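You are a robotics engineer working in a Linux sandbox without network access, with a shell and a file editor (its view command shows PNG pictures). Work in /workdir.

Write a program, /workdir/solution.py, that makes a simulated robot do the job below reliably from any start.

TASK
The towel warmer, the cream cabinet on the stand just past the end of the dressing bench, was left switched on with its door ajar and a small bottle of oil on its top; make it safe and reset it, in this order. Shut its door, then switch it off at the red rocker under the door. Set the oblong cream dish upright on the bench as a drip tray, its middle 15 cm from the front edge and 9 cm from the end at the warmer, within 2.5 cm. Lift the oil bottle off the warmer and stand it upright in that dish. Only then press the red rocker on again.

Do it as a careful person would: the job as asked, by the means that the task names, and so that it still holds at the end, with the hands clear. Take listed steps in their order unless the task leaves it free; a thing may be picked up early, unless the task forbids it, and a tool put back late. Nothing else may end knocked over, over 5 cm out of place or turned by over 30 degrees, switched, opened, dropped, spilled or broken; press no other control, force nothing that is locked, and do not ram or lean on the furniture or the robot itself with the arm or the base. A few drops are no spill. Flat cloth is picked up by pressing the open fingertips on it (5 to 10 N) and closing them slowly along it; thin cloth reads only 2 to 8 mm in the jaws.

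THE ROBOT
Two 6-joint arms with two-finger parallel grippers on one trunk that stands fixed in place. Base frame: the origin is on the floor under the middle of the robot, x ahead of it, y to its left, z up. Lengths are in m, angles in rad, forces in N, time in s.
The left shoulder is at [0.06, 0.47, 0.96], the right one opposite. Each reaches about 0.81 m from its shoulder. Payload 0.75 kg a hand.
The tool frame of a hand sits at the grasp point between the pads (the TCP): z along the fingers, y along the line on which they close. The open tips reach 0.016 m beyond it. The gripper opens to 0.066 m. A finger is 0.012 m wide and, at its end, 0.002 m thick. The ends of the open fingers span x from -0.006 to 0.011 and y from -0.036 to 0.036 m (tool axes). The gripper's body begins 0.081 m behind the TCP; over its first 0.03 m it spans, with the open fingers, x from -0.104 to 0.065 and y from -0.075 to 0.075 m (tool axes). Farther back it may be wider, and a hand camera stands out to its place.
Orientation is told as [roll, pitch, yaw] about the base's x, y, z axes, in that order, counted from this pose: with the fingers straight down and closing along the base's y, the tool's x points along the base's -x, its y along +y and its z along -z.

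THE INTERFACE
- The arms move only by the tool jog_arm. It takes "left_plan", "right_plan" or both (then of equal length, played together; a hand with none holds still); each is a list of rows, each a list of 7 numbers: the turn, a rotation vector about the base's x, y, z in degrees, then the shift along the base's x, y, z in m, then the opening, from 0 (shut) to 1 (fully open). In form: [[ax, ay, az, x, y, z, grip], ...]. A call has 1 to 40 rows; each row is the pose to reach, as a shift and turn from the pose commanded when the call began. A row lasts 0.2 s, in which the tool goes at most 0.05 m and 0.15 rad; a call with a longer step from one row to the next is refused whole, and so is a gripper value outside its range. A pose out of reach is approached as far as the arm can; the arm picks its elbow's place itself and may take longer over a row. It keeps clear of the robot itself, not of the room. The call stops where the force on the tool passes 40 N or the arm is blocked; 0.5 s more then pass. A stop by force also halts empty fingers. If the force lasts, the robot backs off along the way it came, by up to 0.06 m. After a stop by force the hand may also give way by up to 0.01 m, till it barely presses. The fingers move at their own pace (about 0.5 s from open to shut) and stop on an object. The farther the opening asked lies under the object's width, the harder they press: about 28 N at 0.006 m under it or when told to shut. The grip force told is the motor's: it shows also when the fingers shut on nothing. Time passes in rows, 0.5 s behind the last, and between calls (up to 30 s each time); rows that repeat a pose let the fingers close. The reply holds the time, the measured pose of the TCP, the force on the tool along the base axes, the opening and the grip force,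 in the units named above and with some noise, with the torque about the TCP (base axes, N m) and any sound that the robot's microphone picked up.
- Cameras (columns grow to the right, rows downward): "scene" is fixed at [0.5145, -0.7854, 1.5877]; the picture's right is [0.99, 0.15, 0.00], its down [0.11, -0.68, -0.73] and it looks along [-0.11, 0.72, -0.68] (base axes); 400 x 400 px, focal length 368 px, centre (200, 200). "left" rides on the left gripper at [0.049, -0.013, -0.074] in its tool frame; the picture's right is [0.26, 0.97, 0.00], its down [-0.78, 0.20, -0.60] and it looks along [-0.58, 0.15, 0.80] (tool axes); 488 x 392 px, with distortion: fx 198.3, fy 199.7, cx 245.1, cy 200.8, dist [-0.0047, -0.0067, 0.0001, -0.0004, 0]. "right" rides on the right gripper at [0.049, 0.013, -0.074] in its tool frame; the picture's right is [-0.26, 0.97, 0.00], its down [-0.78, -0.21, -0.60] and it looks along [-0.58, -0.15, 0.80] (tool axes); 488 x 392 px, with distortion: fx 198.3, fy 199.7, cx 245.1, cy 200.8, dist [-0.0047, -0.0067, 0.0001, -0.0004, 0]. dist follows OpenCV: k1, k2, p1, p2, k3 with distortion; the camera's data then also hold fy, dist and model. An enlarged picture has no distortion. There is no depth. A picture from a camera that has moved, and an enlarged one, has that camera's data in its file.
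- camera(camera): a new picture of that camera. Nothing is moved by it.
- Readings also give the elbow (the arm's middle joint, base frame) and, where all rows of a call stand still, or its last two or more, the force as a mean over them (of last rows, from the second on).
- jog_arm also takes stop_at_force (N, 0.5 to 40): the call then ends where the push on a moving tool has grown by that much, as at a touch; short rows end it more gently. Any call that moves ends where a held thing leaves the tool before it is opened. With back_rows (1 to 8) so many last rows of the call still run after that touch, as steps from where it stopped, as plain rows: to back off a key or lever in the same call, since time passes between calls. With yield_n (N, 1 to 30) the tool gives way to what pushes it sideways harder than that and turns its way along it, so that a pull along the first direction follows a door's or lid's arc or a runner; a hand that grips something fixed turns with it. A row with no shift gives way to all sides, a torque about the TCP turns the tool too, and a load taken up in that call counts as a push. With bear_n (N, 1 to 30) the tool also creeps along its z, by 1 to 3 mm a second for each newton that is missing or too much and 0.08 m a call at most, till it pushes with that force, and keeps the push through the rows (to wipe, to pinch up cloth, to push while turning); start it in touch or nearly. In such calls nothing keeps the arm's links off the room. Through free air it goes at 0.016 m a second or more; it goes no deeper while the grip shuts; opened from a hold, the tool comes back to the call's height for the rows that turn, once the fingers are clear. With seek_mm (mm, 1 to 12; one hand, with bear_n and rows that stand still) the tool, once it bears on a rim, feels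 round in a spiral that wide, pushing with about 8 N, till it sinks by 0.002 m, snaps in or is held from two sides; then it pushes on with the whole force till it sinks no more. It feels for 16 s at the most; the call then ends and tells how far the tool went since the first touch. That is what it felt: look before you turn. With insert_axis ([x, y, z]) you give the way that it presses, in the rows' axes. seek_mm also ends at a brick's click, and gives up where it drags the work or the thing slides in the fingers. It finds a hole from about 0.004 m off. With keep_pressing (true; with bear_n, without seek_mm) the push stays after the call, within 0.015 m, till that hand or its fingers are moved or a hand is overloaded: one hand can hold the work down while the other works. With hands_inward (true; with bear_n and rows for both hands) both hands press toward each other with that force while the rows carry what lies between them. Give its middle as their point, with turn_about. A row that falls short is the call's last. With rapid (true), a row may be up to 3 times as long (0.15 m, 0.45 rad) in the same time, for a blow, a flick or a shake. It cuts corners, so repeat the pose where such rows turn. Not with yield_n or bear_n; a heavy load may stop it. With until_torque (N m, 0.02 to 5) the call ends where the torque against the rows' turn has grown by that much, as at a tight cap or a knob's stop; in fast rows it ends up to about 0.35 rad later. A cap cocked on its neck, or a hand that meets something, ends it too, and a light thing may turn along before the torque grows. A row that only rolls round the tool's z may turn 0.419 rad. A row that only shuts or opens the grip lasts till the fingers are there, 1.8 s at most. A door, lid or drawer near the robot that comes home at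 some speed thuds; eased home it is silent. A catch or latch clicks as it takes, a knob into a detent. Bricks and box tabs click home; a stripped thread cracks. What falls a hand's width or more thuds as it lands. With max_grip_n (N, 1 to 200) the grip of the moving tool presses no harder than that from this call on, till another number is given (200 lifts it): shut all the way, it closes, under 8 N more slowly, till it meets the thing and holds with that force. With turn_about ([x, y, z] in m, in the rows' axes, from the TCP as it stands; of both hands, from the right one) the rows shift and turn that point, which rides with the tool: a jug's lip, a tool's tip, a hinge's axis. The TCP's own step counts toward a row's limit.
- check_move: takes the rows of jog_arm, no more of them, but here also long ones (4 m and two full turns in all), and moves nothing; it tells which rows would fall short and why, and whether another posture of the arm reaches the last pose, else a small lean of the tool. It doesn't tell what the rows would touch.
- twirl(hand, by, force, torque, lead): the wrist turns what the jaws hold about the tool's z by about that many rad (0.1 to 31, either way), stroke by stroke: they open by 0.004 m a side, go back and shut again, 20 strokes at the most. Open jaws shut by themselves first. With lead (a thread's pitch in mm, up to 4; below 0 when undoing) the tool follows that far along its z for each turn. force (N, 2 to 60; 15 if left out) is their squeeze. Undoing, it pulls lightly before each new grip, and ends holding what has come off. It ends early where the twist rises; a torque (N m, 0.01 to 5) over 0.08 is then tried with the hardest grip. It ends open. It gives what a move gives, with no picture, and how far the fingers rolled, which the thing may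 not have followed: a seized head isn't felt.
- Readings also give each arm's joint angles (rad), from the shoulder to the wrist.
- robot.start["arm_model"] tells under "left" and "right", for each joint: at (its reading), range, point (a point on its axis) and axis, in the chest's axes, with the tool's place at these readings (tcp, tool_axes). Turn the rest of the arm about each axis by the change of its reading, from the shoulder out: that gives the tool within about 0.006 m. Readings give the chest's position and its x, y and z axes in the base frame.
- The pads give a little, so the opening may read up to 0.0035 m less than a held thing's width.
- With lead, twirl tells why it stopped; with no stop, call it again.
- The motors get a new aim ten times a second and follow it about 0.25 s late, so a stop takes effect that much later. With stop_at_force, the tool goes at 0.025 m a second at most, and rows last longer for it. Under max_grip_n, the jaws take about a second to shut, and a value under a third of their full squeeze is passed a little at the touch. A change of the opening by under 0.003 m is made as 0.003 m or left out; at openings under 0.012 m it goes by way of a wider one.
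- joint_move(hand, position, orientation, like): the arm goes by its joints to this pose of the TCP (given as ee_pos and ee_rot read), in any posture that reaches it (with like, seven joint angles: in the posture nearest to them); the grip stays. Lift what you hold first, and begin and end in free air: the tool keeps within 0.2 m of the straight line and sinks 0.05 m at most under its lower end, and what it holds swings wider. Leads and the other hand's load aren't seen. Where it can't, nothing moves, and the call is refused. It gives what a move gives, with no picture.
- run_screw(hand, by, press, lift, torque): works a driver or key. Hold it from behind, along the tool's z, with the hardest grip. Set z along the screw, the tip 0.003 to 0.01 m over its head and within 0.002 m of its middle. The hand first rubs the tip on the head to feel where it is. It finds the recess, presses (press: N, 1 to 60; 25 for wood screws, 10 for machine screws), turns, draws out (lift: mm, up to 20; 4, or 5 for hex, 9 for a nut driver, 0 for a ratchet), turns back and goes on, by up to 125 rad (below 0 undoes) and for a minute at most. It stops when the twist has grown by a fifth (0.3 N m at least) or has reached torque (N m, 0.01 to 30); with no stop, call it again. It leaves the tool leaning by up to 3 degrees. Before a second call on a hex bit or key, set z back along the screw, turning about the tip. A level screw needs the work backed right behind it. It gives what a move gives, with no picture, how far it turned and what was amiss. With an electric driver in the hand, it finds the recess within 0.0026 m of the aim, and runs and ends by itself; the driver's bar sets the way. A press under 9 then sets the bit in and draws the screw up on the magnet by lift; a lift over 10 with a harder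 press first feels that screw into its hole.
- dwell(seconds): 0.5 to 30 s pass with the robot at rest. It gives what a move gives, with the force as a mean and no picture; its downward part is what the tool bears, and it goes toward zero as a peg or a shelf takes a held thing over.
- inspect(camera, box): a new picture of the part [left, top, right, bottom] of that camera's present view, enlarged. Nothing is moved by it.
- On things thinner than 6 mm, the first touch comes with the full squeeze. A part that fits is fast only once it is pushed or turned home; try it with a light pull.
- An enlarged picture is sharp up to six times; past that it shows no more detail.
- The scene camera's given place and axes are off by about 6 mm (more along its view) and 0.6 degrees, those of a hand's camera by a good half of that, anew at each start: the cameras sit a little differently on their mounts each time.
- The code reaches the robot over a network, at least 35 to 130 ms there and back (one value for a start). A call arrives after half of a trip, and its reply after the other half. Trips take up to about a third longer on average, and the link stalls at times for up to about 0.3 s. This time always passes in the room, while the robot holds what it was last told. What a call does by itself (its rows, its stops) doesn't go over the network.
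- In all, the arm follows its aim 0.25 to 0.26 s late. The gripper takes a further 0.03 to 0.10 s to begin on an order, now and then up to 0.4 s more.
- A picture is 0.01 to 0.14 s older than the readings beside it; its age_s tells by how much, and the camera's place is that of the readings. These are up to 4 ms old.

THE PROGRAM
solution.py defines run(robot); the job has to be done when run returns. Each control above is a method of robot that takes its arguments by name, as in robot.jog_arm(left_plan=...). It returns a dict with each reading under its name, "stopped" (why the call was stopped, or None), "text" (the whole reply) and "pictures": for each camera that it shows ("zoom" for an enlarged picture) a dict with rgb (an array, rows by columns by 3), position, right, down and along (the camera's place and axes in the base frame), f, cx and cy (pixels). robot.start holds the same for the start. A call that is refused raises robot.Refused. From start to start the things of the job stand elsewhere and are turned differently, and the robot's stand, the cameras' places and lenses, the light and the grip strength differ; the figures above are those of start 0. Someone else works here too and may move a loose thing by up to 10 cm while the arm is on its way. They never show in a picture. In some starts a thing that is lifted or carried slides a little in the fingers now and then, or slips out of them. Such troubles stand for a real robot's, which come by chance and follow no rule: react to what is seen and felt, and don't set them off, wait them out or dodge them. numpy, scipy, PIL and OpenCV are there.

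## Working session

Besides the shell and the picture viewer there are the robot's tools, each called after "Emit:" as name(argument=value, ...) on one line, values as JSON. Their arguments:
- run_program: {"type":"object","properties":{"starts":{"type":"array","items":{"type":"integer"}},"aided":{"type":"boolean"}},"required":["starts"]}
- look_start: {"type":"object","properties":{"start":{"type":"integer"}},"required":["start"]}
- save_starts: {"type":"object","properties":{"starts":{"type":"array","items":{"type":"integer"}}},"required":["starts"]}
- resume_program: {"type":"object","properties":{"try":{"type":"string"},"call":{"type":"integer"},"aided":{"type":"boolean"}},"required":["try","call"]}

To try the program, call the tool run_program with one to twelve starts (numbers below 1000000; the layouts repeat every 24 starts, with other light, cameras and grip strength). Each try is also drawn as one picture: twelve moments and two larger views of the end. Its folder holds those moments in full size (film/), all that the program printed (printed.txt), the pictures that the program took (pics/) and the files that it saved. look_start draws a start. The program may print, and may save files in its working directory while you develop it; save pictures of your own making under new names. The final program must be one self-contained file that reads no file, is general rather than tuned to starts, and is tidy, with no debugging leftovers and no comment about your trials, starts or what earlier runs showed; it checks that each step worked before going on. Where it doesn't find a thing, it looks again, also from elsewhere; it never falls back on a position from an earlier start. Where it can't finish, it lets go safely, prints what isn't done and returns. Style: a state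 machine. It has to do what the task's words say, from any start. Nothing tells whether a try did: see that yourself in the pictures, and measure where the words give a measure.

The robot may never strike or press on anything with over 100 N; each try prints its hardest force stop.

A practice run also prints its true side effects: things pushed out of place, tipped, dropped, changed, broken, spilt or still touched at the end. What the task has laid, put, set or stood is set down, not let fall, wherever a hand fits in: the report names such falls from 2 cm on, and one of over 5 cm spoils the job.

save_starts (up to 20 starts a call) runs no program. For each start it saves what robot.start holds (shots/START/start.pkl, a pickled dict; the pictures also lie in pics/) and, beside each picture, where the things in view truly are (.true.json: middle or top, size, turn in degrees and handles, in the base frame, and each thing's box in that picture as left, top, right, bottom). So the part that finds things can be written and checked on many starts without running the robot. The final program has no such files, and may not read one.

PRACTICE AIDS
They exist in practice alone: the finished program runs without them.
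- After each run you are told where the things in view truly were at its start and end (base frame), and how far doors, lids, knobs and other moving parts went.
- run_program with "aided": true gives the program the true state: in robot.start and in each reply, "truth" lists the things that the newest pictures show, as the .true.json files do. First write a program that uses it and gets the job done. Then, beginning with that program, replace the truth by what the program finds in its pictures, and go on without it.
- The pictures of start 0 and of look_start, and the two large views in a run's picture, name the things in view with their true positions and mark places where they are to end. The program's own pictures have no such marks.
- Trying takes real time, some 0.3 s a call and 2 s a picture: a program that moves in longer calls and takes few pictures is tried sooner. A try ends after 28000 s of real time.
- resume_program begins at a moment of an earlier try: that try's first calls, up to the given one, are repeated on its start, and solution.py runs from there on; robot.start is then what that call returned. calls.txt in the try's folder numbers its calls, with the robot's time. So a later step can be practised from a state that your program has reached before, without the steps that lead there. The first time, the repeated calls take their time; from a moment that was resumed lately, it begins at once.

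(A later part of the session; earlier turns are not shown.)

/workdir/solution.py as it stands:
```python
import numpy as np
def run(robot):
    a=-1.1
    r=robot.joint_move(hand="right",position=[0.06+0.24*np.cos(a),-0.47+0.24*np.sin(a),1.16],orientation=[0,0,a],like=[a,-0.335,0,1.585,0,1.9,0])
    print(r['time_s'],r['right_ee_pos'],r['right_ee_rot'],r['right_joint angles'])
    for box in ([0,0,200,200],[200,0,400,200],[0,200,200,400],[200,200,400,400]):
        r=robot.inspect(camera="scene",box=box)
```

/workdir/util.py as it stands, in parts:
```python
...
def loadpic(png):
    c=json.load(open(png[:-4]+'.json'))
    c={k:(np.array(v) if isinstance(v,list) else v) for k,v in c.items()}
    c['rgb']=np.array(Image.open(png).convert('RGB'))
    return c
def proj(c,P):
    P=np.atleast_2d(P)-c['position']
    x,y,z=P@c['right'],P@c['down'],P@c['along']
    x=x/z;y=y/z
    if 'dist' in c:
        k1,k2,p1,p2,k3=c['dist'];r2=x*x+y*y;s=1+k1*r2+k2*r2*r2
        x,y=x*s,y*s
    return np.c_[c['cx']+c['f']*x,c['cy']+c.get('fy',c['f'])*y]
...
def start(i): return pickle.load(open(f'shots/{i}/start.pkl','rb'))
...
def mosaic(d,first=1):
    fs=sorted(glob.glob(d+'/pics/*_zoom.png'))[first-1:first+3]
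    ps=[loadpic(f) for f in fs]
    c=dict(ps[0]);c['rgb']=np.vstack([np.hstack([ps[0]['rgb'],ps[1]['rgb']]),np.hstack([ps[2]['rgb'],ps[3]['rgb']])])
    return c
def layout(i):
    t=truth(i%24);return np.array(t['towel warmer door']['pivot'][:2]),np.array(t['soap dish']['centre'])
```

```bash
mkdir -p /workdir/src; cd /workdir; cat > src/a_head.py <<'EOF'
"""Make a towel warmer safe and reset it.

A state machine shuts the door, switches the warmer off, sets the dish at its place on the
bench, stands the oil bottle in the dish and switches the warmer on again. The fixed camera
finds the furniture and checks every step; the hand cameras guide the last centimetres.
"""
import copy

import cv2
import numpy as np
from scipy.spatial.transform import Rotation

EX, EY, UP = np.eye(3)


class Trouble(Exception):
    """A step cannot be done."""


def unit(v):
    v = np.asarray(v, float)
    return v / np.linalg.norm(v, axis=-1, keepdims=True)


def turn(rotvec):
    return Rotation.from_rotvec(rotvec).as_matrix()


def rotvec(matrix):
    return Rotation.from_matrix(matrix).as_rotvec()


def spin(angle):
    c, s = np.cos(angle), np.sin(angle)
    return np.array([[c, -s, 0.0], [s, c, 0.0], [0.0, 0.0, 1.0]])


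def place(pose, local):
    """Base-frame points of points given in the level frame pose = (x, y, yaw)."""
    return np.asarray(local, float) @ spin(pose[2]).T + [pose[0], pose[1], 0.0]


def unplace(pose, points):
    return (np.asarray(points, float) - [pose[0], pose[1], 0.0]) @ spin(pose[2])


EOF
cat > src/b_vision.py <<'EOF'
# ------------------------------------------------------------------ pictures and edge fitting

class View:
    """A picture with its camera's geometry."""

    def __init__(self, picture):
        self.rgb = np.asarray(picture["rgb"])
        self.pos = np.array(picture["position"], float)
        u, _, vt = np.linalg.svd(np.array([picture[k] for k in ("right", "down", "along")], float).T)
        self.axes = u @ vt
        self.focal = np.array([picture["f"], picture.get("fy", picture["f"])], float)
        self.centre = np.array([picture["cx"], picture["cy"]], float) - 0.5
        self.radial = np.array(picture.get("dist", (0.0, 0.0)), float)[:2]
        log = np.log(cv2.GaussianBlur(self.rgb.astype(np.float32), (0, 0), 0.8) + 12.0)
        r, g, b = cv2.split(log)
        tints = cv2.GaussianBlur(cv2.merge([g - r, (r + g) / 2 - b]), (0, 0), 1.0)
        self.tones = np.dstack([(r + 2 * g + b) / 4, 1.5 * tints])

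    def posed(self, pos, axes):
        other = copy.copy(self)
        other.pos, other.axes = np.asarray(pos, float), axes
        return other

    def nudged(self, change):
        """The view with its camera shifted by change[:3] and turned by change[3:], in its own axes."""
        return self.posed(self.pos + self.axes @ change[:3], self.axes @ turn(change[3:]))

    def _bend(self, xy):
        r2 = np.minimum((xy ** 2).sum(-1, keepdims=True), 4.0)
        return 1 + r2 * (self.radial[0] + r2 * self.radial[1])

    def project(self, points):
        local = (np.asarray(points, float) - self.pos) @ self.axes
        xy = local[..., :2] / np.maximum(local[..., 2:], 1e-3)
        return xy * self._bend(xy) * self.focal + self.centre

    def rays(self, pixels):
        bent = (np.asarray(pixels, float) - self.centre) / self.focal
        xy = bent / self._bend(bent / self._bend(bent))
        return unit(np.concatenate([xy, np.ones_like(xy[..., :1])], -1) @ self.axes.T)

    def on_plane(self, pixels, point, normal=UP):
        rays = self.rays(pixels)
        return self.pos + rays * (np.dot(point - self.pos, normal) / (rays @ normal))[..., None]

    def holds(self, pixels, margin=3):
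        height, width = self.rgb.shape[:2]
        return ((pixels >= margin) & (pixels <= [width - 1 - margin, height - 1 - margin])).all(-1)

    def scale(self, point):
        """Pixels per metre at a point."""
        return self.focal[0] / max(np.dot(point - self.pos, self.axes[:, 2]), 1e-3)

    def sample(self, pixels, image=None):
        image = self.tones if image is None else image
        flat = np.ascontiguousarray(pixels.reshape(len(pixels), -1, 2), np.float32)
        out = cv2.remap(image, flat, None, cv2.INTER_LINEAR, borderMode=cv2.BORDER_REPLICATE)
        return out.reshape(pixels.shape[:-1] + image.shape[2:])

    def normals(self, points, tangents):
        """Pixels of edge points, and the picture's unit normals to the right of their tangents."""
        pixels = self.project(points)
        along = self.project(points + 1e-3 * tangents) - pixels + 1e-9
        return pixels, unit(np.stack([-along[..., 1], along[..., 0]], -1))


def find_edges(view, pixels, normals, reach, sign):
    """Offset along each normal to the best edge within reach, and that edge's contrast.

    sign is +1 where the picture has to grow brighter along the normal, -1 darker, 0 either.
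    """
    steps = np.arange(-np.ceil(reach) - 1, np.ceil(reach) + 1.1, 0.5)
    sides = np.stack([normals[:, 1], -normals[:, 0]], -1)
    grid = (pixels[:, None, None] + steps[None, :, None, None] * normals[:, None, None]
            + np.array([-2.0, 0.0, 2.0])[None, None, :, None] * sides[:, None, None])
    profile = view.sample(grid).mean(2)
    slope = profile[:, 2:] - profile[:, :-2]
    steps = steps[1:-1]
    strength = np.where(sign[:, None] == 0, np.linalg.norm(slope, axis=-1),
                        np.maximum(sign[:, None] * slope[..., 0], 0.0))
    inner = strength[:, 1:-1]
    peak = (inner >= strength[:, :-2]) & (inner > strength[:, 2:])
    merit = peak * np.sqrt(inner) * np.exp(-0.5 * (steps[1:-1] / reach) ** 2)
    best, rows = merit.argmax(1) + 1, np.arange(len(pixels))
    before, top, after = (strength[rows, best + k] for k in (-1, 0, 1))
    offset = steps[best] + 0.25 * np.clip((before - after) / (before - 2 * top + after - 1e-9), -1, 1)
    return offset, top * (merit.max(1) > 0) * view.holds(pixels)


class Fit:
    """Moves a wire model onto a picture's edges.

    model(values) gives (view, points, tangents, sign, usable); spread is how far the values
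    may lie from prior. support is the share of usable points that found an edge.
    """

    def __init__(self, model, start, spread, reaches, prior=None, faint=0.012):
        values, spread = np.array(start, float), np.array(spread, float)
        prior = values.copy() if prior is None else np.array(prior, float)
        for reach in reaches:
            view, points, tangents, sign, usable = model(values)
            pixels, normals = view.normals(points, tangents)
            offset, contrast = find_edges(view, pixels, normals, reach, sign)
            trust = usable * np.clip(contrast / faint - 0.5, 0.0, 1.0)
            slopes = np.empty((len(points), len(values)))
            for k, nudge in enumerate(np.diag(spread * 1e-3)):
                moved, shifted = model(values + nudge)[:2]
                slopes[:, k] = ((moved.project(shifted) - pixels) * normals).sum(1) * 1e3
            step, miss = np.zeros(len(values)), offset
            for width in np.maximum(np.array([1.0, 0.5, 0.3, 0.2, 0.2]) * reach, 0.6):
                weighted = slopes.T * (0.25 * trust / (1 + (miss / width) ** 2) ** 2)
                step = np.linalg.solve(weighted @ slopes + np.eye(len(values)),
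                                       weighted @ offset + (prior - values) / spread)
                miss = offset - slopes @ step
            values = values + step * spread
        self.values = values
        self.seen = usable & view.holds(pixels)
        self.hits = self.seen & (trust > 0.5) & (np.abs(miss) < 1.5)
        self.support = self.share(slice(None))

    def share(self, part):
        return self.hits[part].sum() / max(self.seen[part].sum(), 1)


class EdgeMap:
    """How near each pixel lies to an edge of each direction, for searching over many poses."""

    BINS = 12

    def __init__(self, view, blur, full=0.03):
        gx = cv2.Sobel(view.tones, cv2.CV_32F, 1, 0, scale=0.125)
        gy = cv2.Sobel(view.tones, cv2.CV_32F, 0, 1, scale=0.125)
        xx, xy, yy = (cv2.GaussianBlur(a.sum(-1), (0, 0), 1.2) for a in (gx * gx, gx * gy, gy * gy))
        power = np.sqrt(np.hypot(xx - yy, 2 * xy))
        angle = 0.5 * np.arctan2(2 * xy, xx - yy)
        level = np.clip((power - np.median(power)) / full, 0.0, 1.0)
        disc = cv2.getStructuringElement(cv2.MORPH_ELLIPSE, (2 * int(blur) + 1,) * 2)
        maps = []
        for k in range(self.BINS):
            layer = (level * np.cos(angle - k * np.pi / self.BINS) ** 24).astype(np.float32)
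            maps.append(cv2.GaussianBlur(cv2.dilate(layer, disc), (0, 0), blur))
        self.maps = np.array(maps)
        self.maps -= 0.5 * self.maps.mean(0)
        self.view = view

    def rate(self, points, tangents, shifts):
        """The mean nearness to edges of the model's points under each of the shifts."""
        scores = []
        for part in np.array_split(shifts, 1 + len(shifts) * len(points) // 200000):
            pixels, normals = self.view.normals(points + part[:, None], tangents)
            inside = self.view.holds(pixels)
            u, v = np.moveaxis(np.rint(pixels * inside[..., None]).astype(int), -1, 0)
            bins = np.rint(np.arctan2(normals[..., 1], normals[..., 0]) * self.BINS / np.pi).astype(int)
            scores.append((self.maps[bins % self.BINS, v, u] * inside).mean(1))
        return np.concatenate(scores)

    def search(self, model, xs, ys, yaws, keep):
        """The best level poses (x, y, yaw) of a model on a grid, no two of them close together."""
        shifts = np.array([(x, y, 0.0) for x in xs for y in ys])
        middle = shifts.mean(0)
        scores = []
        for yaw in yaws:
            _, points, tangents, _, usable = model((middle[0], middle[1], yaw))
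            scores.append(self.rate(points[usable] - middle, tangents[usable], shifts))
        best, best_yaw, poses = np.max(scores, 0), np.argmax(scores, 0), []
        for _ in range(keep):
            k = best.argmax()
            poses.append(np.array([shifts[k, 0], shifts[k, 1], yaws[best_yaw[k]]]))
            best[np.linalg.norm(shifts - shifts[k], axis=1) < 0.025] = -np.inf
        return poses


class Box:
    """A box with rounded edges between two corners, in the level frame pose."""

    def __init__(self, low, high, radius, pose=(0.0, 0.0, 0.0)):
        self.low, self.high, self.radius, self.pose = np.array(low), np.array(high), radius, pose

    def edge(self, eye, faces, count, span=(0.05, 0.95)):
        """Points, tangents and visibility of the edge between two faces, named as in '-x+z'."""
        normals = [(1 if faces[k] == "+" else -1) * np.eye(3)["xyz".index(faces[k + 1])] for k in (0, 2)]
        outward, tangent = normals[0] + normals[1], np.cross(*normals)
        share = (outward + 1) / 2 + np.outer(np.linspace(*span, count) - 0.5, np.abs(tangent))
        corner = self.low + share * (self.high - self.low)
        eye = unplace(self.pose, eye)
        facing = [np.dot(eye - corner[0], n) > 0 for n in normals]
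        grazing = unit(np.cross(tangent, eye - corner[0]))
        bulge = unit(outward) if all(facing) else grazing * np.sign(grazing @ outward)
        points = place(self.pose, corner + self.radius * (bulge - outward))
        tangent = spin(self.pose[2]) @ tangent * np.sign(grazing @ outward)
        return points, np.tile(tangent, (count, 1)), np.full(count, any(facing)), np.full(count, all(facing))

    def hides(self, eye, points):
        eye, way = unplace(self.pose, eye), unplace(self.pose, points) - unplace(self.pose, eye) + 1e-12
        ends = np.array([(self.low - eye) / way, (self.high - eye) / way])
        enter, leave = ends.min(0).max(1), ends.max(0).min(1)
        return (enter < leave) & (enter < 1) & (leave > 0)


def wire(view, edges, blockers=(), dark=False):
    """A model for Fit from (box, faces, count[, span]); dark boxes stand out on a brighter ground."""
    parts = []
    for box, *which in edges:
        points, tangents, usable, crease = box.edge(view.pos, *which)
        for other in blockers:
            if other is not box:
                usable &= ~other.hides(view.pos, points)
        parts.append((points, tangents, np.full(len(points), -1.0 * dark), usable & ~(crease & dark)))
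    return (view, *(np.concatenate(a) for a in zip(*parts)))


EOF
cat > dev.py <<'EOF'
import glob
from util import *
def load(*names):
    g={}
    exec(compile('\n'.join(open(f'/workdir/src/{n}.py').read() for n in names),'src','exec'),g)
    return g
def draw(m,fit=None,img=None,scale=1):
    view,P,T,S,U=m
    im=(view.rgb if img is None else img).copy()
    if scale!=1 and img is None: im=cv2.resize(im,None,fx=scale,fy=scale,interpolation=cv2.INTER_CUBIC)
    px=(view.project(P)+0.5)*scale-0.5
    for k,(p,u) in enumerate(zip(px,U)):
        if u and np.abs(p).max()<5000:
            col=(0,255,0) if fit is None or fit.hits[k] else (255,0,0)
            cv2.circle(im,(int(p[0]*16),int(p[1]*16)),20,col,-1,cv2.LINE_AA,4)
    return im
def sheet(ims,cols,out='v/a.png',scale=1):
    ims=[cv2.resize(i,None,fx=scale,fy=scale,interpolation=cv2.INTER_AREA) for i in ims]
    h=max(i.shape[0] for i in ims);w=max(i.shape[1] for i in ims)
    M=np.zeros((h*((len(ims)+cols-1)//cols),w*cols,3),np.uint8)
    for k,i in enumerate(ims): M[k//cols*h:k//cols*h+i.shape[0],k%cols*w:k%cols*w+i.shape[1]]=i
    Image.fromarray(M).save(out)
def mosaic2(d,first=1):
    c=mosaic(d,first);base=loadpic(d+'/pics/000_scene.png')['rgb'].astype(np.float32)
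    im=c['rgb'].astype(np.float32)
    for r in (0,1):
        for k in (0,1):
            t=im[r*400:r*400+400,k*400:k*400+400];b=base[r*200:r*200+200,k*200:k*200+200]
            t*=np.median((b+1)/(cv2.resize(t,(200,200),interpolation=cv2.INTER_AREA)+1),axis=(0,1))
    c['rgb']=np.clip(im,0,255).astype(np.uint8);return c
EOF
cat > ba.py <<'EOF'
from dev import *
globals().update(load('a_head','b_vision'))
from scipy.optimize import least_squares
names='tx0 tx1 ty tz0 tz1 bx0 bx1 by0 by1 br px0 px1 py0 pz0 dy0 dy1 dx0 dx1 dz0 dz1 dr cx cy cr sx sz'.split()
D0=dict(zip(names,[-.255,.16,.605,.79,.84, .03,.305,-.408,.003,.008, .018,.30,-.408,.812, -.408,.003,0.0,.027,.86,1.138,.006, -.113,-.588,.004,-.10,.80]))
def model(view,D,piv):
    pose=(piv[0],piv[1],0)
    trunk=Box((D['tx0'],-D['ty'],D['tz0']),(D['tx1'],D['ty'],D['tz1']),0.0)
    body=Box((D['bx0'],D['by0'],.858),(D['bx1'],D['by1'],1.14),D['br'],pose)
    pl=Box((D['px0'],D['py0'],D['pz0']),(D['px1'],D['by1'],.856),0.003,pose)
    door=Box((D['dx0'],D['dy0'],D['dz0']),(D['dx1'],D['dy1'],D['dz1']),D['dr'],(piv[0],piv[1],np.radians(-25)))
    bench=Box((D['cx'],D['cy']-.7,.81),(D['cx']+.6,D['cy'],.85),D['cr'],pose)
    stand=Box((D['sx'],-.58,.77),(.6,.15,D['sz']),.004,pose)
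    bl=[body,door,bench,trunk]
    a=wire(view,[(trunk,'+x+z',50),(trunk,'+x-z',50),(trunk,'-x+z',50),(trunk,'+y+z',30),(trunk,'+x+y',4,(.2,.8))],bl,True)
    b=wire(view,[(body,f,20) for f in ('-x+z','+x+z','+y+z','-y+z','-x-y','+x-y')]+[(pl,'-y-z',15),(pl,'-x-z',15),(pl,'-x-y',4,(.2,.8))]+[(door,f,20) for f in ('-x+z','+x+z','-x-y','+x-y','+x-z','-x-z')]+[(bench,'-x+z',30),(bench,'+y+z',30),(stand,'-x+z',20)],bl)
    return (view,*[np.concatenate([x,y]) for x,y in zip(a[1:],b[1:])])
S=[10,13,19,27,30,37,2,7,12,18,20,35]
V=[View(mosaic2(f'runs/006_start{i}')) for i in S];PV=[layout(i)[0] for i in S]
sp=np.array([.005,.005,.008,.0105,.0105,.0105])
D=dict(D0);C=[np.zeros(6) for _ in S]
for it in range(5):
    rows=[];fits=[]
    for k,(v,piv) in enumerate(zip(V,PV)):
        f=Fit(lambda c:model(v.nudged(c),D,piv),C[k],sp,(24,16,10,6,4,3) if it<2 else (4,3),prior=np.zeros(6));C[k]=f.values;fits.append(f)
    # joint linear step
    n=len(names);H=np.zeros((n+6*len(S),)*2);g=np.zeros(len(H))
    J=[];O=[];W=[]
    for k,(v,piv) in enumerate(zip(V,PV)):
        vv,P,T,sg,U=model(v.nudged(C[k]),D,piv);px,nr=vv.normals(P,T);off,con=find_edges(vv,px,nr,[8,6,4,3,3][it],sg)
        j=np.zeros((len(P),len(H)))
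        for i,nm in enumerate(names):
            D2=dict(D);D2[nm]+=1e-5;j[:,i]=((vv.project(model(vv,D2,piv)[1])-px)*nr).sum(1)*1e5
        for i in range(6):
            c=C[k].copy();c[i]+=1e-5;j[:,n+6*k+i]=((v.nudged(c).project(P)-px)*nr).sum(1)*1e5
        J.append(j);O.append(off);W.append(U*(con>.012))
    J=np.vstack(J);O=np.concatenate(O);W=np.concatenate(W)
    sig=np.r_[np.full(n,.01),np.tile(sp,len(S))];cur=np.r_[[D[a]-D0[a] for a in names],np.concatenate(C)]
    miss=O
    for w in (5,3,2,1.5,1,1,1):
        ww=W/(1+(miss/w)**2)**2*.25
        st=np.linalg.solve((J.T*ww)@J+np.diag(1/sig**2),(J.T*ww)@O-cur/sig**2);miss=O-J@st
    for i,nm in enumerate(names): D[nm]+=st[i]
    C=[C[k]+st[n+6*k:n+6*k+6] for k in range(len(S))]
    print([round(float(f.support),2) for f in fits])
print({k:round(float(v),4) for k,v in D.items()});print(np.array(C))
pickle.dump((D,dict(zip(S,C))),open('ba.pkl','wb'))
sheet([draw(model(V[k].nudged(C[k]),D,PV[k]),fits[k]) for k in (0,5,8,10)],2)
EOF
time python3 ba.py
```

```text
[0.49, 0.45, 0.56, 0.52, 0.49, 0.6, 0.41, 0.38, 0.58, 0.57, 0.52, 0.48]
[0.73, 0.69, 0.76, 0.8, 0.74, 0.68, 0.72, 0.73, 0.8, 0.69, 0.76, 0.76]
[0.74, 0.7, 0.75, 0.79, 0.71, 0.66, 0.75, 0.74, 0.83, 0.71, 0.75, 0.74]
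[0.75, 0.75, 0.79, 0.86, 0.73, 0.76, 0.74, 0.74, 0.84, 0.76, 0.77, 0.76]
[0.75, 0.71, 0.77, 0.85, 0.72, 0.77, 0.75, 0.75, 0.84, 0.76, 0.77, 0.76]
{'tx0': -0.2646, 'tx1': 0.1763, 'ty': 0.5962, 'tz0': 0.8314, 'tz1': 0.8429, 'bx0': 0.0346, 'bx1': 0.3083, 'by0': -0.4081, 'by1': 0.0003, 'br': -0.0073, 'px0': 0.0237, 'px1': 0.3, 'py0': -0.4143, 'pz0': 0.8193, 'dy0': -0.4097, 'dy1': 0.003, 'dx0': 0.004, 'dx1': 0.0315, 'dz0': 0.8712, 'dz1': 1.1382, 'dr': -0.0016, 'cx': -0.1102, 'cy': -0.5781, 'cr': 0.0004, 'sx': -0.0979, 'sz': 0.7941}
[[ 0.0057 -0.0018  0.0057 -0.0015  0.0032  0.0033]
 [-0.002  -0.0025 -0.005  -0.0012  0.0105  0.    ]
 [ 0.0036  0.001  -0.0012 -0.0014 -0.0117  0.0053]
 [-0.0009 -0.0031 -0.005   0.0066  0.0046  0.0022]
 [-0.0017 -0.0043 -0.0067  0.0002 -0.0047 -0.0021]
 [ 0.0026  0.0025 -0.0025 -0.0098  0.0077  0.0034]
 [ 0.0002 -0.0075  0.0081  0.0086 -0.     -0.0141]
 [-0.0046 -0.0043 -0.0003  0.0007 -0.0048 -0.0142]
 [-0.0003  0.     -0.008   0.0075  0.0029 -0.0056]
 [ 0.0009 -0.0037  0.0036  0.0084  0.0004 -0.0039]
 [-0.0033  0.0014 -0.006  -0.004   0.0088  0.0077]
 [-0.0041  0.0006  0.0043 -0.0001 -0.003  -0.0003]]
real	0m21.284s
user	0m20.970s
sys	0m0.420s
```

View /workdir/v/a.png

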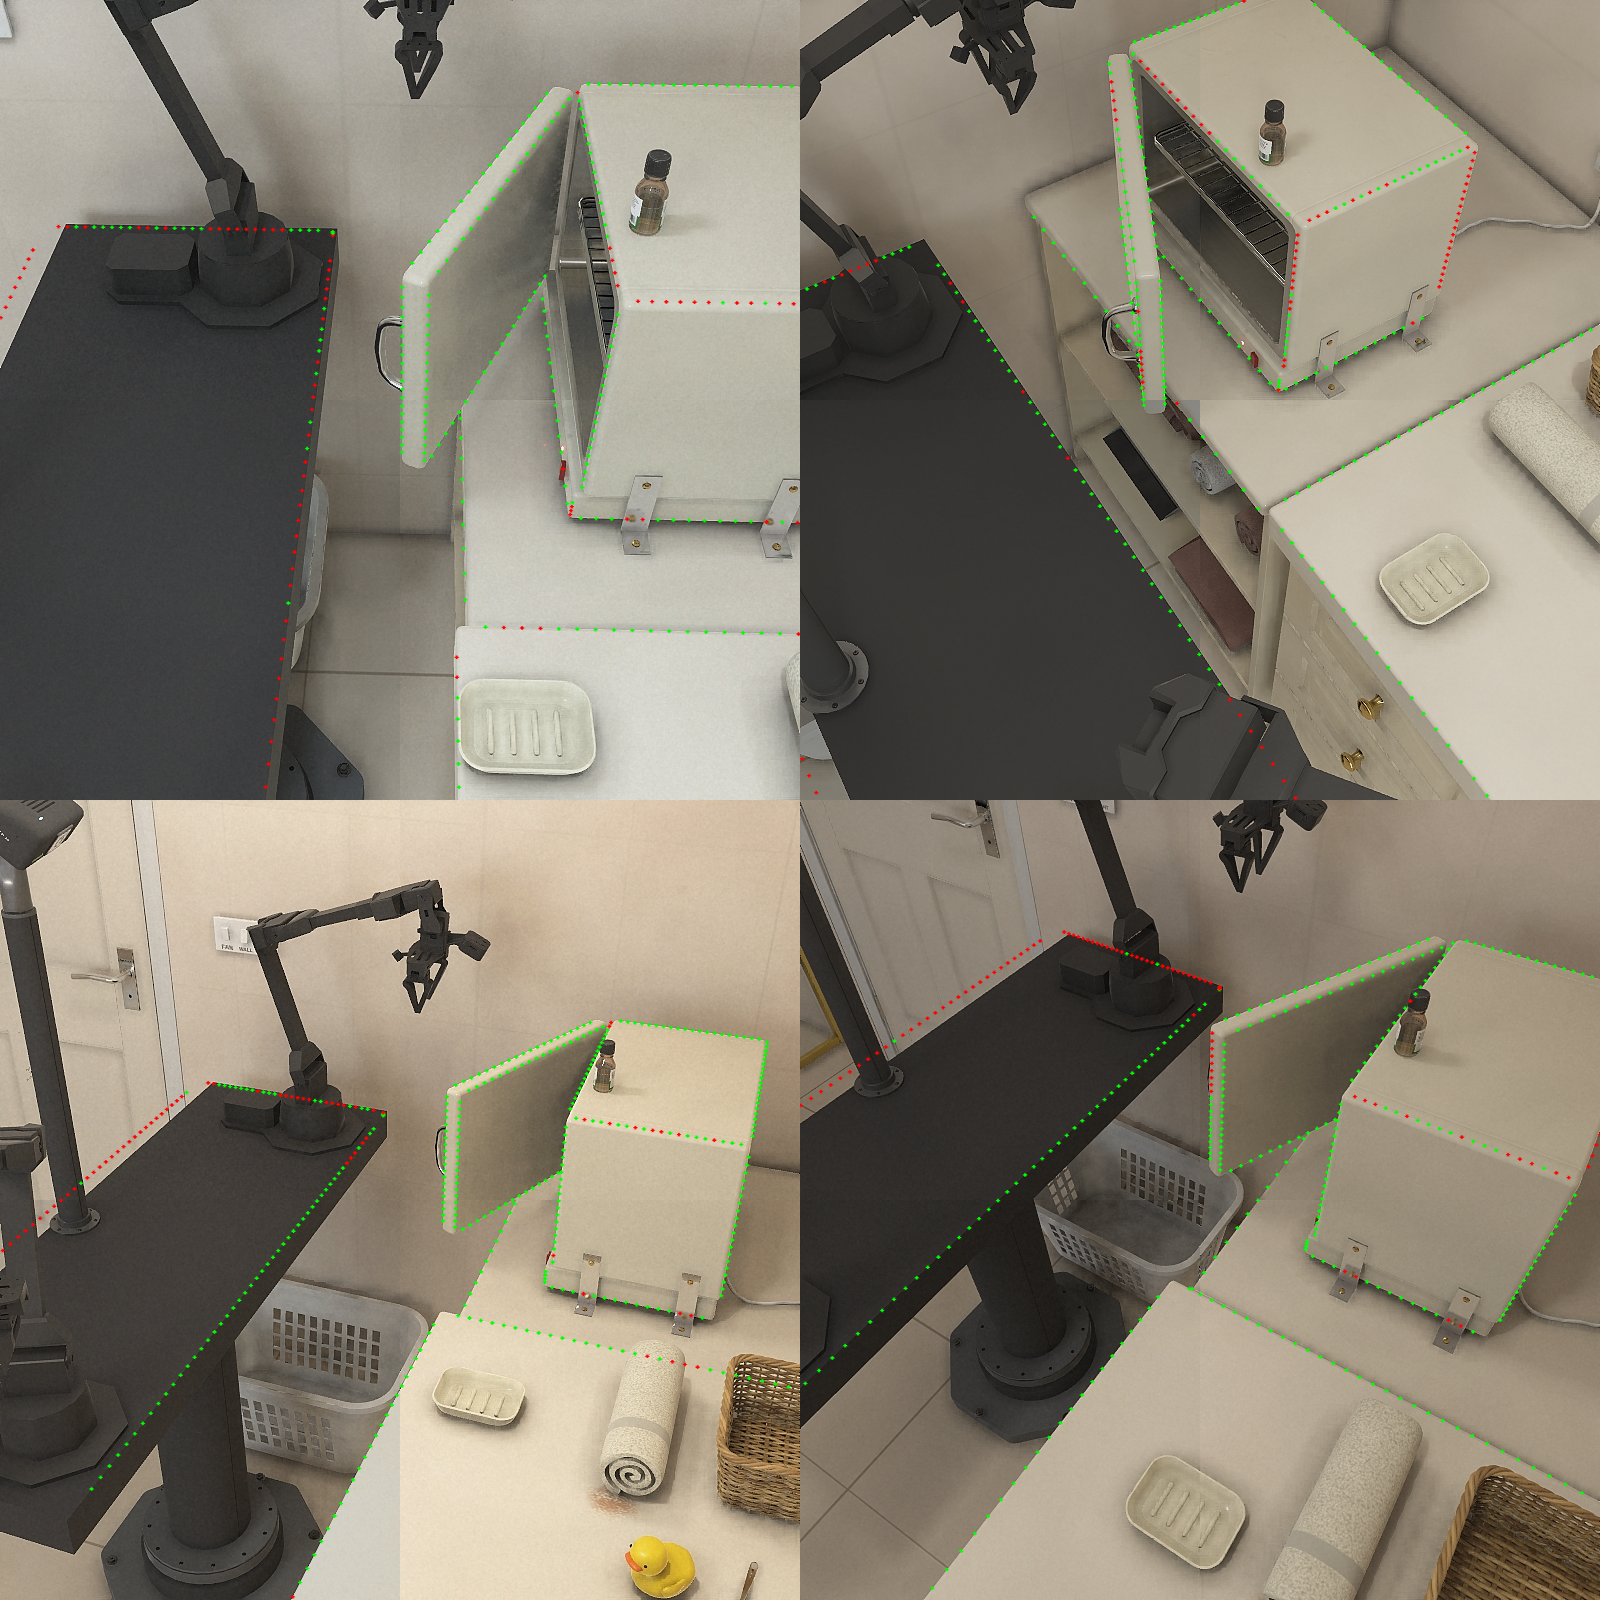

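```bash
cd /workdir; sed -i 's/np.full(len(points), -1.0 \* dark)/np.full(len(points), 1.0 * dark)/' src/b_vision.py
sed -i "s/\[-.255,.16,.605,.79,.84,/[-.245,.17,.6,.79,.84,/; s/sig=np.r_\[np.full(n,.01)/sig=np.r_[[1e-6 if a in('br','dr','cr') else .01 for a in names]/; s/-.408,.003,.008,/-.408,.003,.004,/; s/1.138,.006,/1.138,.003,/; s/-.113,-.588,.004/-.113,-.58,.002/; s/for k in (0,5,8,10)\],2)/for k in (0,5,8,10)],2,scale=.7)/" ba.py; python3 ba.py
```

```text
[0.58, 0.53, 0.73, 0.68, 0.79, 0.59, 0.69, 0.66, 0.64, 0.62, 0.65, 0.63]
[0.74, 0.74, 0.8, 0.81, 0.82, 0.81, 0.83, 0.81, 0.84, 0.76, 0.82, 0.79]
[0.83, 0.74, 0.8, 0.81, 0.76, 0.83, 0.77, 0.79, 0.83, 0.78, 0.83, 0.79]
[0.82, 0.76, 0.8, 0.8, 0.81, 0.81, 0.87, 0.88, 0.92, 0.87, 0.92, 0.89]
[0.83, 0.77, 0.81, 0.8, 0.8, 0.82, 0.85, 0.87, 0.92, 0.89, 0.92, 0.89]
{'tx0': -0.2373, 'tx1': 0.1783, 'ty': 0.5985, 'tz0': 0.7762, 'tz1': 0.8384, 'bx0': 0.0301, 'bx1': 0.3069, 'by0': -0.4094, 'by1': -0.0001, 'br': 0.004, 'px0': 0.0207, 'px1': 0.3, 'py0': -0.4162, 'pz0': 0.8167, 'dy0': -0.4146, 'dy1': 0.003, 'dx0': 0.0019, 'dx1': 0.0312, 'dz0': 0.8683, 'dz1': 1.1379, 'dr': 0.003, 'cx': -0.113, 'cy': -0.5804, 'cr': 0.002, 'sx': -0.101, 'sz': 0.7928}
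[[ 0.0059 -0.0023  0.006  -0.0052  0.0005  0.0016]
 [ 0.0005 -0.0027 -0.0039 -0.0047  0.0078  0.0008]
 [ 0.0008  0.0012  0.0014 -0.0045 -0.0112  0.0035]
 [-0.0045 -0.0013  0.0001  0.0048  0.0058  0.0004]
 [-0.0039 -0.0049 -0.0079 -0.0043 -0.0047 -0.0043]
 [ 0.0051  0.0012  0.001  -0.0133  0.0054  0.0038]
 [ 0.0027 -0.0079  0.006   0.008  -0.0058 -0.0104]
 [-0.0031 -0.0015 -0.0015  0.0034 -0.0088 -0.0108]
 [ 0.0002 -0.0064 -0.0118  0.0028  0.0006 -0.0052]
 [-0.0027 -0.0009  0.0085  0.0088  0.0005 -0.005 ]
 [-0.001   0.0021 -0.0054 -0.0041  0.0036  0.01  ]
 [-0.0029  0.0013  0.0022  0.0001 -0.0076  0.0026]]
```

View /workdir/v/a.png

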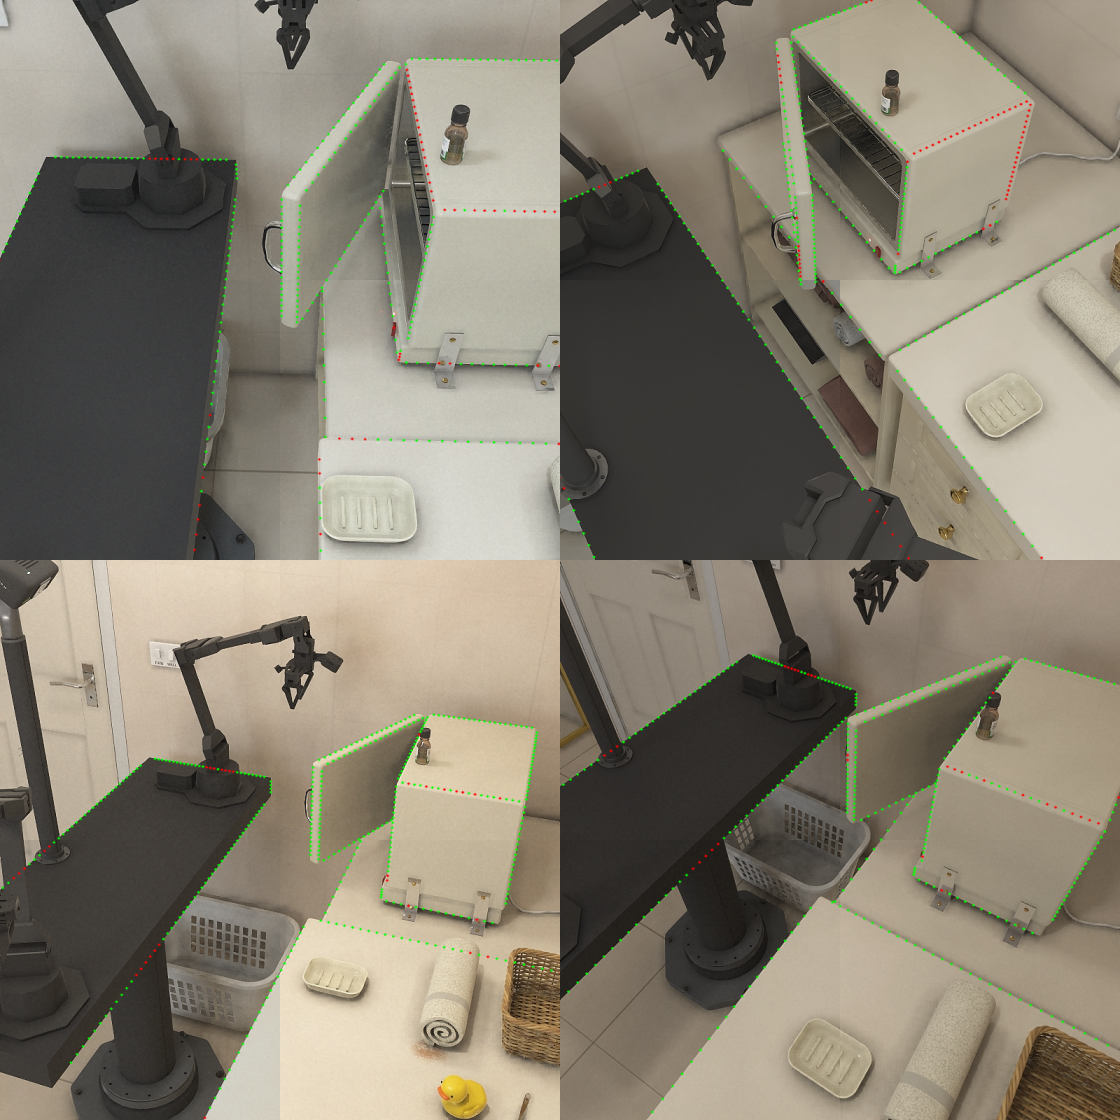

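```bash
cd /workdir; python3 - <<'EOF'
from dev import *
globals().update(load('a_head','b_vision'))
D,C=pickle.load(open('ba.pkl','rb'))
v=View(loadpic('runs/005_start13/pics/003_zoom.png')).nudged(C[13])
ims=[]
def grid(im,org,res,n):
    for k in range(-8,9):
        p=int(org+k*0.01/res)
        cv2.line(im,(p,0),(p,12 if k else 30),(255,0,0),1);cv2.line(im,(0,p),(12 if k else 30,p),(255,0,0),1)
        for j in range(-8,9): cv2.circle(im,(p,int(org+j*0.01/res)),1,(0,0,255),-1)
    return im
for z in (0.874,0.856):
    g=(np.arange(600)-300)*0.00025
    P=np.stack([*np.meshgrid(0.458+g,-0.288-g),np.full((600,600),z)],-1)
    ims.append(grid(v.sample(v.project(P),v.rgb),300,.00025,600))
v=View(loadpic('runs/005_start13/pics/002_zoom.png')).nudged(C[13])
b=np.array([.53,.19,1.18]);side=unit(np.cross(b-v.pos,UP))
P=b+g[None,:,None]*side-g[:,None,None]*UP
ims.append(grid(v.sample(v.project(P),v.rgb),300,.00025,600))
print(np.degrees(np.arcsin(unit(v.pos-b)[2])))
sheet(ims,3)
EOF
```

```text
30.860881900680752
```

View /workdir/v/a.png

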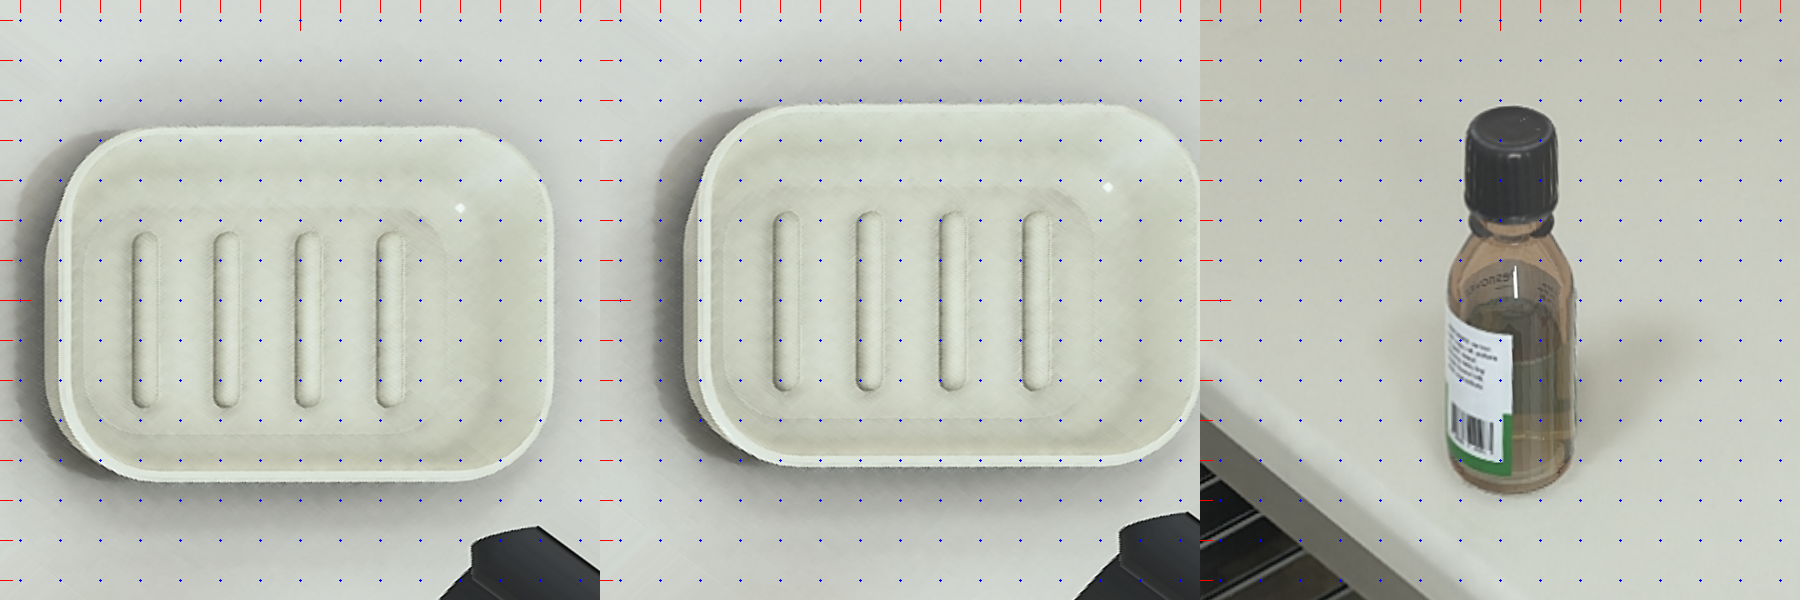

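```bash
cd /workdir; python3 - <<'EOF'
s=open('src/b_vision.py').read()
s=s.replace("log = np.log(cv2.GaussianBlur(self.rgb.astype(np.float32), (0, 0), 0.8) + 12.0)","log = cv2.GaussianBlur(np.log(self.rgb.astype(np.float32) + 25.0), (0, 0), 0.8)")
open('src/b_vision.py','w').write(s)
EOF
cat > src/x_arm.py <<'EOF'
import pickle, json
LOG=[]
R0=np.diag([-1.0,1.0,-1.0])
def attitude(yaw,tilt,roll=0.0):
    z=np.array([np.cos(tilt)*np.cos(yaw),np.cos(tilt)*np.sin(yaw),-np.sin(tilt)]);y=np.array([-np.sin(yaw),np.cos(yaw),0])
    return np.column_stack([np.cross(y,z),y,z])@spin(roll)
class Arm:
    def __init__(s,robot,side):
        s.robot,s.side=robot,side;s.r=robot.start;s.grip=1.0;s.m=robot.start['arm_model'][side]
        s.sh=np.array(s.m['point'][1])+robot.start['chest position']
    @property
    def pos(s): return np.array(s.r[s.side+'_ee_pos'])
    @property
    def R(s): return Rotation.from_euler('xyz',s.r[s.side+'_ee_rot']).as_matrix()@R0
    def radial(s,p): return np.arctan2(p[1]-s.sh[1],p[0]-s.sh[0])
    def ik(s,p,R):
        w=p-0.1997*R[:,2]-s.sh;a=np.arctan2(w[1],w[0]);r=np.hypot(w[0],w[1]);d=np.hypot(r,w[2])
        u=np.arctan2(r,w[2])-np.arccos(np.clip((d*d+.3059**2-.3**2)/(2*d*.3059),-1,1))
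        f=np.arctan2(r-.3059*np.sin(u),w[2]-.3059*np.cos(u))
        M=(spin(a)@turn([0,f,0])).T@R
        e=Rotation.from_matrix(M).as_euler('ZYZ')
        if abs(e[0])>np.pi/2: e=np.array([e[0]-np.sign(e[0])*np.pi,-e[1],e[2]-np.sign(e[2])*np.pi])
        g=-1 if s.side=='left' else 1
        return [g*a,u-.1974,0,f-u+.1974,g*e[0],e[1],g*e[2]]
    def note(s,tag,r):
        s.r=r;LOG.append((tag,s.side,{k:v for k,v in r.items() if k!='pictures'}))
        q=np.round(r[s.side+'_joint angles'],2).tolist()
        print(f"{tag} t={r['time_s']} p={r[s.side+'_ee_pos']} F={r[s.side+'_wrist_force']} w={r[s.side+'_width']} q={q} stop={r['stopped']}",[l for l in r['text'].split('\n') if not l.startswith(('left','right','chest','time_s'))])
    def go(s,p,R,tag='go'):
        q=s.ik(p,R)
        s.note(tag+str(np.round(p,4)),s.robot.joint_move(hand=s.side,position=list(map(float,p)),orientation=Rotation.from_matrix(R@R0).as_euler('xyz').tolist(),like=list(map(float,q))))
    def jog(s,d,rv=(0,0,0),step=0.02,grip=None,hold=0,tag='jog',**kw):
        if grip is not None: s.grip=grip
        d=np.array(d,float);rv=np.array(rv,float)
        n=int(max(1,np.ceil(np.linalg.norm(d)/step),np.ceil(np.linalg.norm(rv)/.1)))
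        rows=[[*map(float,np.degrees(rv)*min(k/n,1)),*map(float,d*min(k/n,1)),s.grip] for k in range(1,n+1+hold)]
        s.note(tag+str(np.round(d,4)),s.robot.jog_arm(**{s.side+'_plan':rows},**kw))
    def cam(s):
        r=s.robot.camera(camera=s.side);LOG.append(('cam',s.side,{k:v for k,v in r.items() if k!='pictures'}));return r
def zoom(robot,p,half=33):
    v=View(robot.start['pictures']['scene']);u=np.clip(v.project(p),half,400-half)
    r=robot.inspect(camera='scene',box=[int(u[0]-half),int(u[1]-half),int(u[0]+half),int(u[1]+half)]);LOG.append(('zoom','',{k:v for k,v in r.items() if k!='pictures'}));return r
def tr(r,n):
    for t in r['truth']:
        if t['name']==n: return t
def save(): pickle.dump(LOG,open('log.pkl','wb'))
EOF
cat > src/x_run.py <<'EOF'
def run(robot):
    L=Arm(robot,'left');Rr=Arm(robot,'right')
    a=-1.1;Rr.go(np.array([0.06+0.24*np.cos(a),-0.47+0.24*np.sin(a),1.16]),attitude(a,np.pi/2))
    piv=np.array(tr(robot.start,'towel warmer door')['pivot'])*[1,1,0]
    robot.inspect(camera='left',box=[140,100,360,220])
    def dp(ang,out): return piv+spin(-np.radians(ang))@[-out-0.016,-0.27,1.07]
    tilt=np.radians(35)
    L.jog([0,0,0],grip=0)
    L.cam()
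    p=dp(25,0.05);L.go(p,attitude(L.radial(p),tilt));L.cam();zoom(robot,p,60)
    for ang in (25,15,6):
        p=dp(ang,0);L.jog(p-L.pos,rotvec(attitude(L.radial(p),tilt)@L.R.T),step=.01)
    L.jog([.045,0,0],step=.004,stop_at_force=15)
    L.cam();print(tr(zoom(robot,p,60),'towel warmer door'))
    L.jog([-.06,0,0])
    rk=piv+[.012,-.358,.834]
    tilt=np.radians(28)
    for back in (0.08,0.04):
        p=rk-[back,0,-back*.4];R=attitude(L.radial(p),tilt);p=p-.016*R[:,2]
        L.go(p,R);L.cam();zoom(robot,p)
    for d in ([0,.002,0],[0,.002,0],[0,.002,0],[0,.002,0],[0,-.002,0],[0,-.002,0],[0,-.002,0],[0,-.002,0],[0,0,.004],[0,0,.004],[0,0,.004],[0,0,-.004],[0,0,-.004],[0,0,-.004]):
        L.jog(d);L.cam()
    save()
EOF
cat > mk.sh <<'EOF'
#!/bin/bash
cd /workdir/src; cat $(for n in "$@"; do echo $n.py; done) > ../solution.py
EOF
chmod +x mk.sh; ./mk.sh a_head b_vision x_arm x_run
```

```text
(no output)
```

Emit:
run_program(starts=[19], aided=true)

```text
start 19: the program ran to its end; ended at 29 s after 48 calls; force stops 0; side effects: none; picture: runs/007_start19/film.png
truly, at the start (base frame, m): towel warmer door middle [0.438, 0.343, 0.999], turned to 25.0 degrees (shut 0.0, open 110.0); soap dish middle [0.501, -0.315, 0.862], turned 180.0 degrees; dressing bench top top [0.79, -0.81, 0.85], turned -180.0 degrees; oil dropper bottle middle [0.58, 0.24, 1.18], turned 180.0 degrees; lid middle [0.58, 0.24, 1.214], turned -180.0 degrees
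truly, at the end (base frame, m): towel warmer door middle [0.527, 0.329, 0.999], turned to -0.0 degrees (shut 0.0, open 110.0); towel warmer switch middle [0.528, 0.18, 0.834], turned to 7.0 degrees (shut -7.0, open 7.0); soap dish middle [0.501, -0.315, 0.862], turned 180.0 degrees; dressing bench top top [0.79, -0.81, 0.85], turned -180.0 degrees; oil dropper bottle middle [0.58, 0.24, 1.18], turned 180.0 degrees; lid middle [0.58, 0.24, 1.214], turned -180.0 degrees
truly, parts that move: towel warmer door turns from 0 (shut) to 110 (open) degrees: 25 at the start, -0 to 25 on the way, -0 at the end; towel warmer switch turns from -7 (shut) to 7 (open) degrees: 7 at the start, 7 to 7 on the way, 7 at the end
rns', 'axis': [0.0, 0.0, -1.0], 'pivot': [0.513, 0.538, 0.97], 'now': -0.0, 'shut_open': [0.0, 110.0]}
jog[-0.06  0.    0.  ] t=14.8 p=[0.4403, 0.2688, 1.0673] F=[13.5, -5.6, 1.6] w=0.0 q=[0.5, -0.26, 0.0, 2.1, -0.07, 0.37, 0.09] stop=None []
go[0.4337 0.1885 0.8735] t=16.6 p=[0.4358, 0.1899, 0.8735] F=[2.3, -2.1, 7.1] w=0.0 q=[0.64, 0.3, 0.0, 2.33, 0.01, -0.56, -0.01] stop=None []
go[0.4733 0.188  0.8575] t=17.6 p=[0.4681, 0.1892, 0.8528] F=[-10.1, 7.2, 6.2] w=0.0 q=[0.6, 0.41, 0.0, 2.22, -0.0, -0.56, 0.0] stop=None []
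jog[0.    0.002 0.   ] t=18.5 p=[0.47, 0.191, 0.8524] F=[-6.7, 3.9, 4.2] w=0.0 q=[0.6, 0.41, 0.0, 2.22, -0.01, -0.55, 0.0] stop=None []
jog[0.    0.002 0.   ] t=19.3 p=[0.4707, 0.1919, 0.8522] F=[-0.3, -1.2, 3.4] w=0.0 q=[0.59, 0.41, 0.0, 2.22, -0.01, -0.55, 0.01] stop=None []
jog[0.    0.002 0.   ] t=20.1 p=[0.4718, 0.1936, 0.8518] F=[1.2, -2.4, 3.7] w=0.0 q=[0.59, 0.41, 0.0, 2.22, -0.03, -0.55, 0.01] stop=None []
jog[0.    0.002 0.   ] t=21.0 p=[0.4714, 0.1952, 0.851] F=[4.3, -5.6, 2.4] w=0.0 q=[0.58, 0.41, 0.0, 2.22, -0.03, -0.56, 0.02] stop=None []
jog[ 0.    -0.002  0.   ] t=21.8 p=[0.4714, 0.1954, 0.8509] F=[1.7, -0.6, 2.0] w=0.0 q=[0.58, 0.41, 0.0, 2.22, -0.03, -0.56, 0.02] stop=None []
jog[ 0.    -0.002  0.   ] t=22.6 p=[0.471, 0.1948, 0.8508] F=[-1.5, 2.5, 3.1] w=0.0 q=[0.58, 0.41, 0.0, 2.22, -0.02, -0.56, 0.02] stop=None []
jog[ 0.    -0.002  0.   ] t=23.4 p=[0.4703, 0.1935, 0.8509] F=[-6.3, 5.4, 3.2] w=0.0 q=[0.59, 0.41, 0.0, 2.22, -0.01, -0.56, 0.01] stop=None []
jog[ 0.    -0.002  0.   ] t=24.3 p=[0.4699, 0.1922, 0.8512] F=[-8.5, 8.4, 4.4] w=0.0 q=[0.59, 0.41, 0.0, 2.22, -0.01, -0.55, 0.01] stop=None []
jog[0.    0.    0.004] t=25.1 p=[0.4692, 0.1921, 0.8496] F=[-6.6, 4.2, -2.1] w=0.0 q=[0.6, 0.41, 0.0, 2.22, -0.0, -0.55, 0.0] stop=None []
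jog[0.    0.    0.004] t=25.9 p=[0.4683, 0.1929, 0.8476] F=[-2.5, 2.7, -7.1] w=0.0 q=[0.6, 0.41, 0.0, 2.22, -0.0, -0.53, 0.0] stop=None []
jog[0.    0.    0.004] t=26.8 p=[0.4677, 0.1934, 0.8461] F=[-0.9, 0.1, -11.5] w=0.0 q=[0.6, 0.41, 0.0, 2.22, -0.0, -0.52, 0.0] stop=None []
jog[ 0.     0.    -0.004] t=27.6 p=[0.4678, 0.1926, 0.8469] F=[1.7, 0.5, -5.5] w=0.0 q=[0.6, 0.41, 0.0, 2.22, -0.0, -0.52, 0.0] stop=None []
jog[ 0.     0.    -0.004] t=28.4 p=[0.4691, 0.1919, 0.8494] F=[-3.1, 2.5, 0.7] w=0.0 q=[0.6, 0.41, 0.0, 2.22, -0.0, -0.54, 0.0] stop=None []
jog[ 0.     0.    -0.004] t=29.2 p=[0.4702, 0.1908, 0.852] F=[-5.1, 4.1, 6.3] w=0.0 q=[0.6, 0.41, 0.0, 2.22, -0.0, -0.55, 0.0] stop=None []
```

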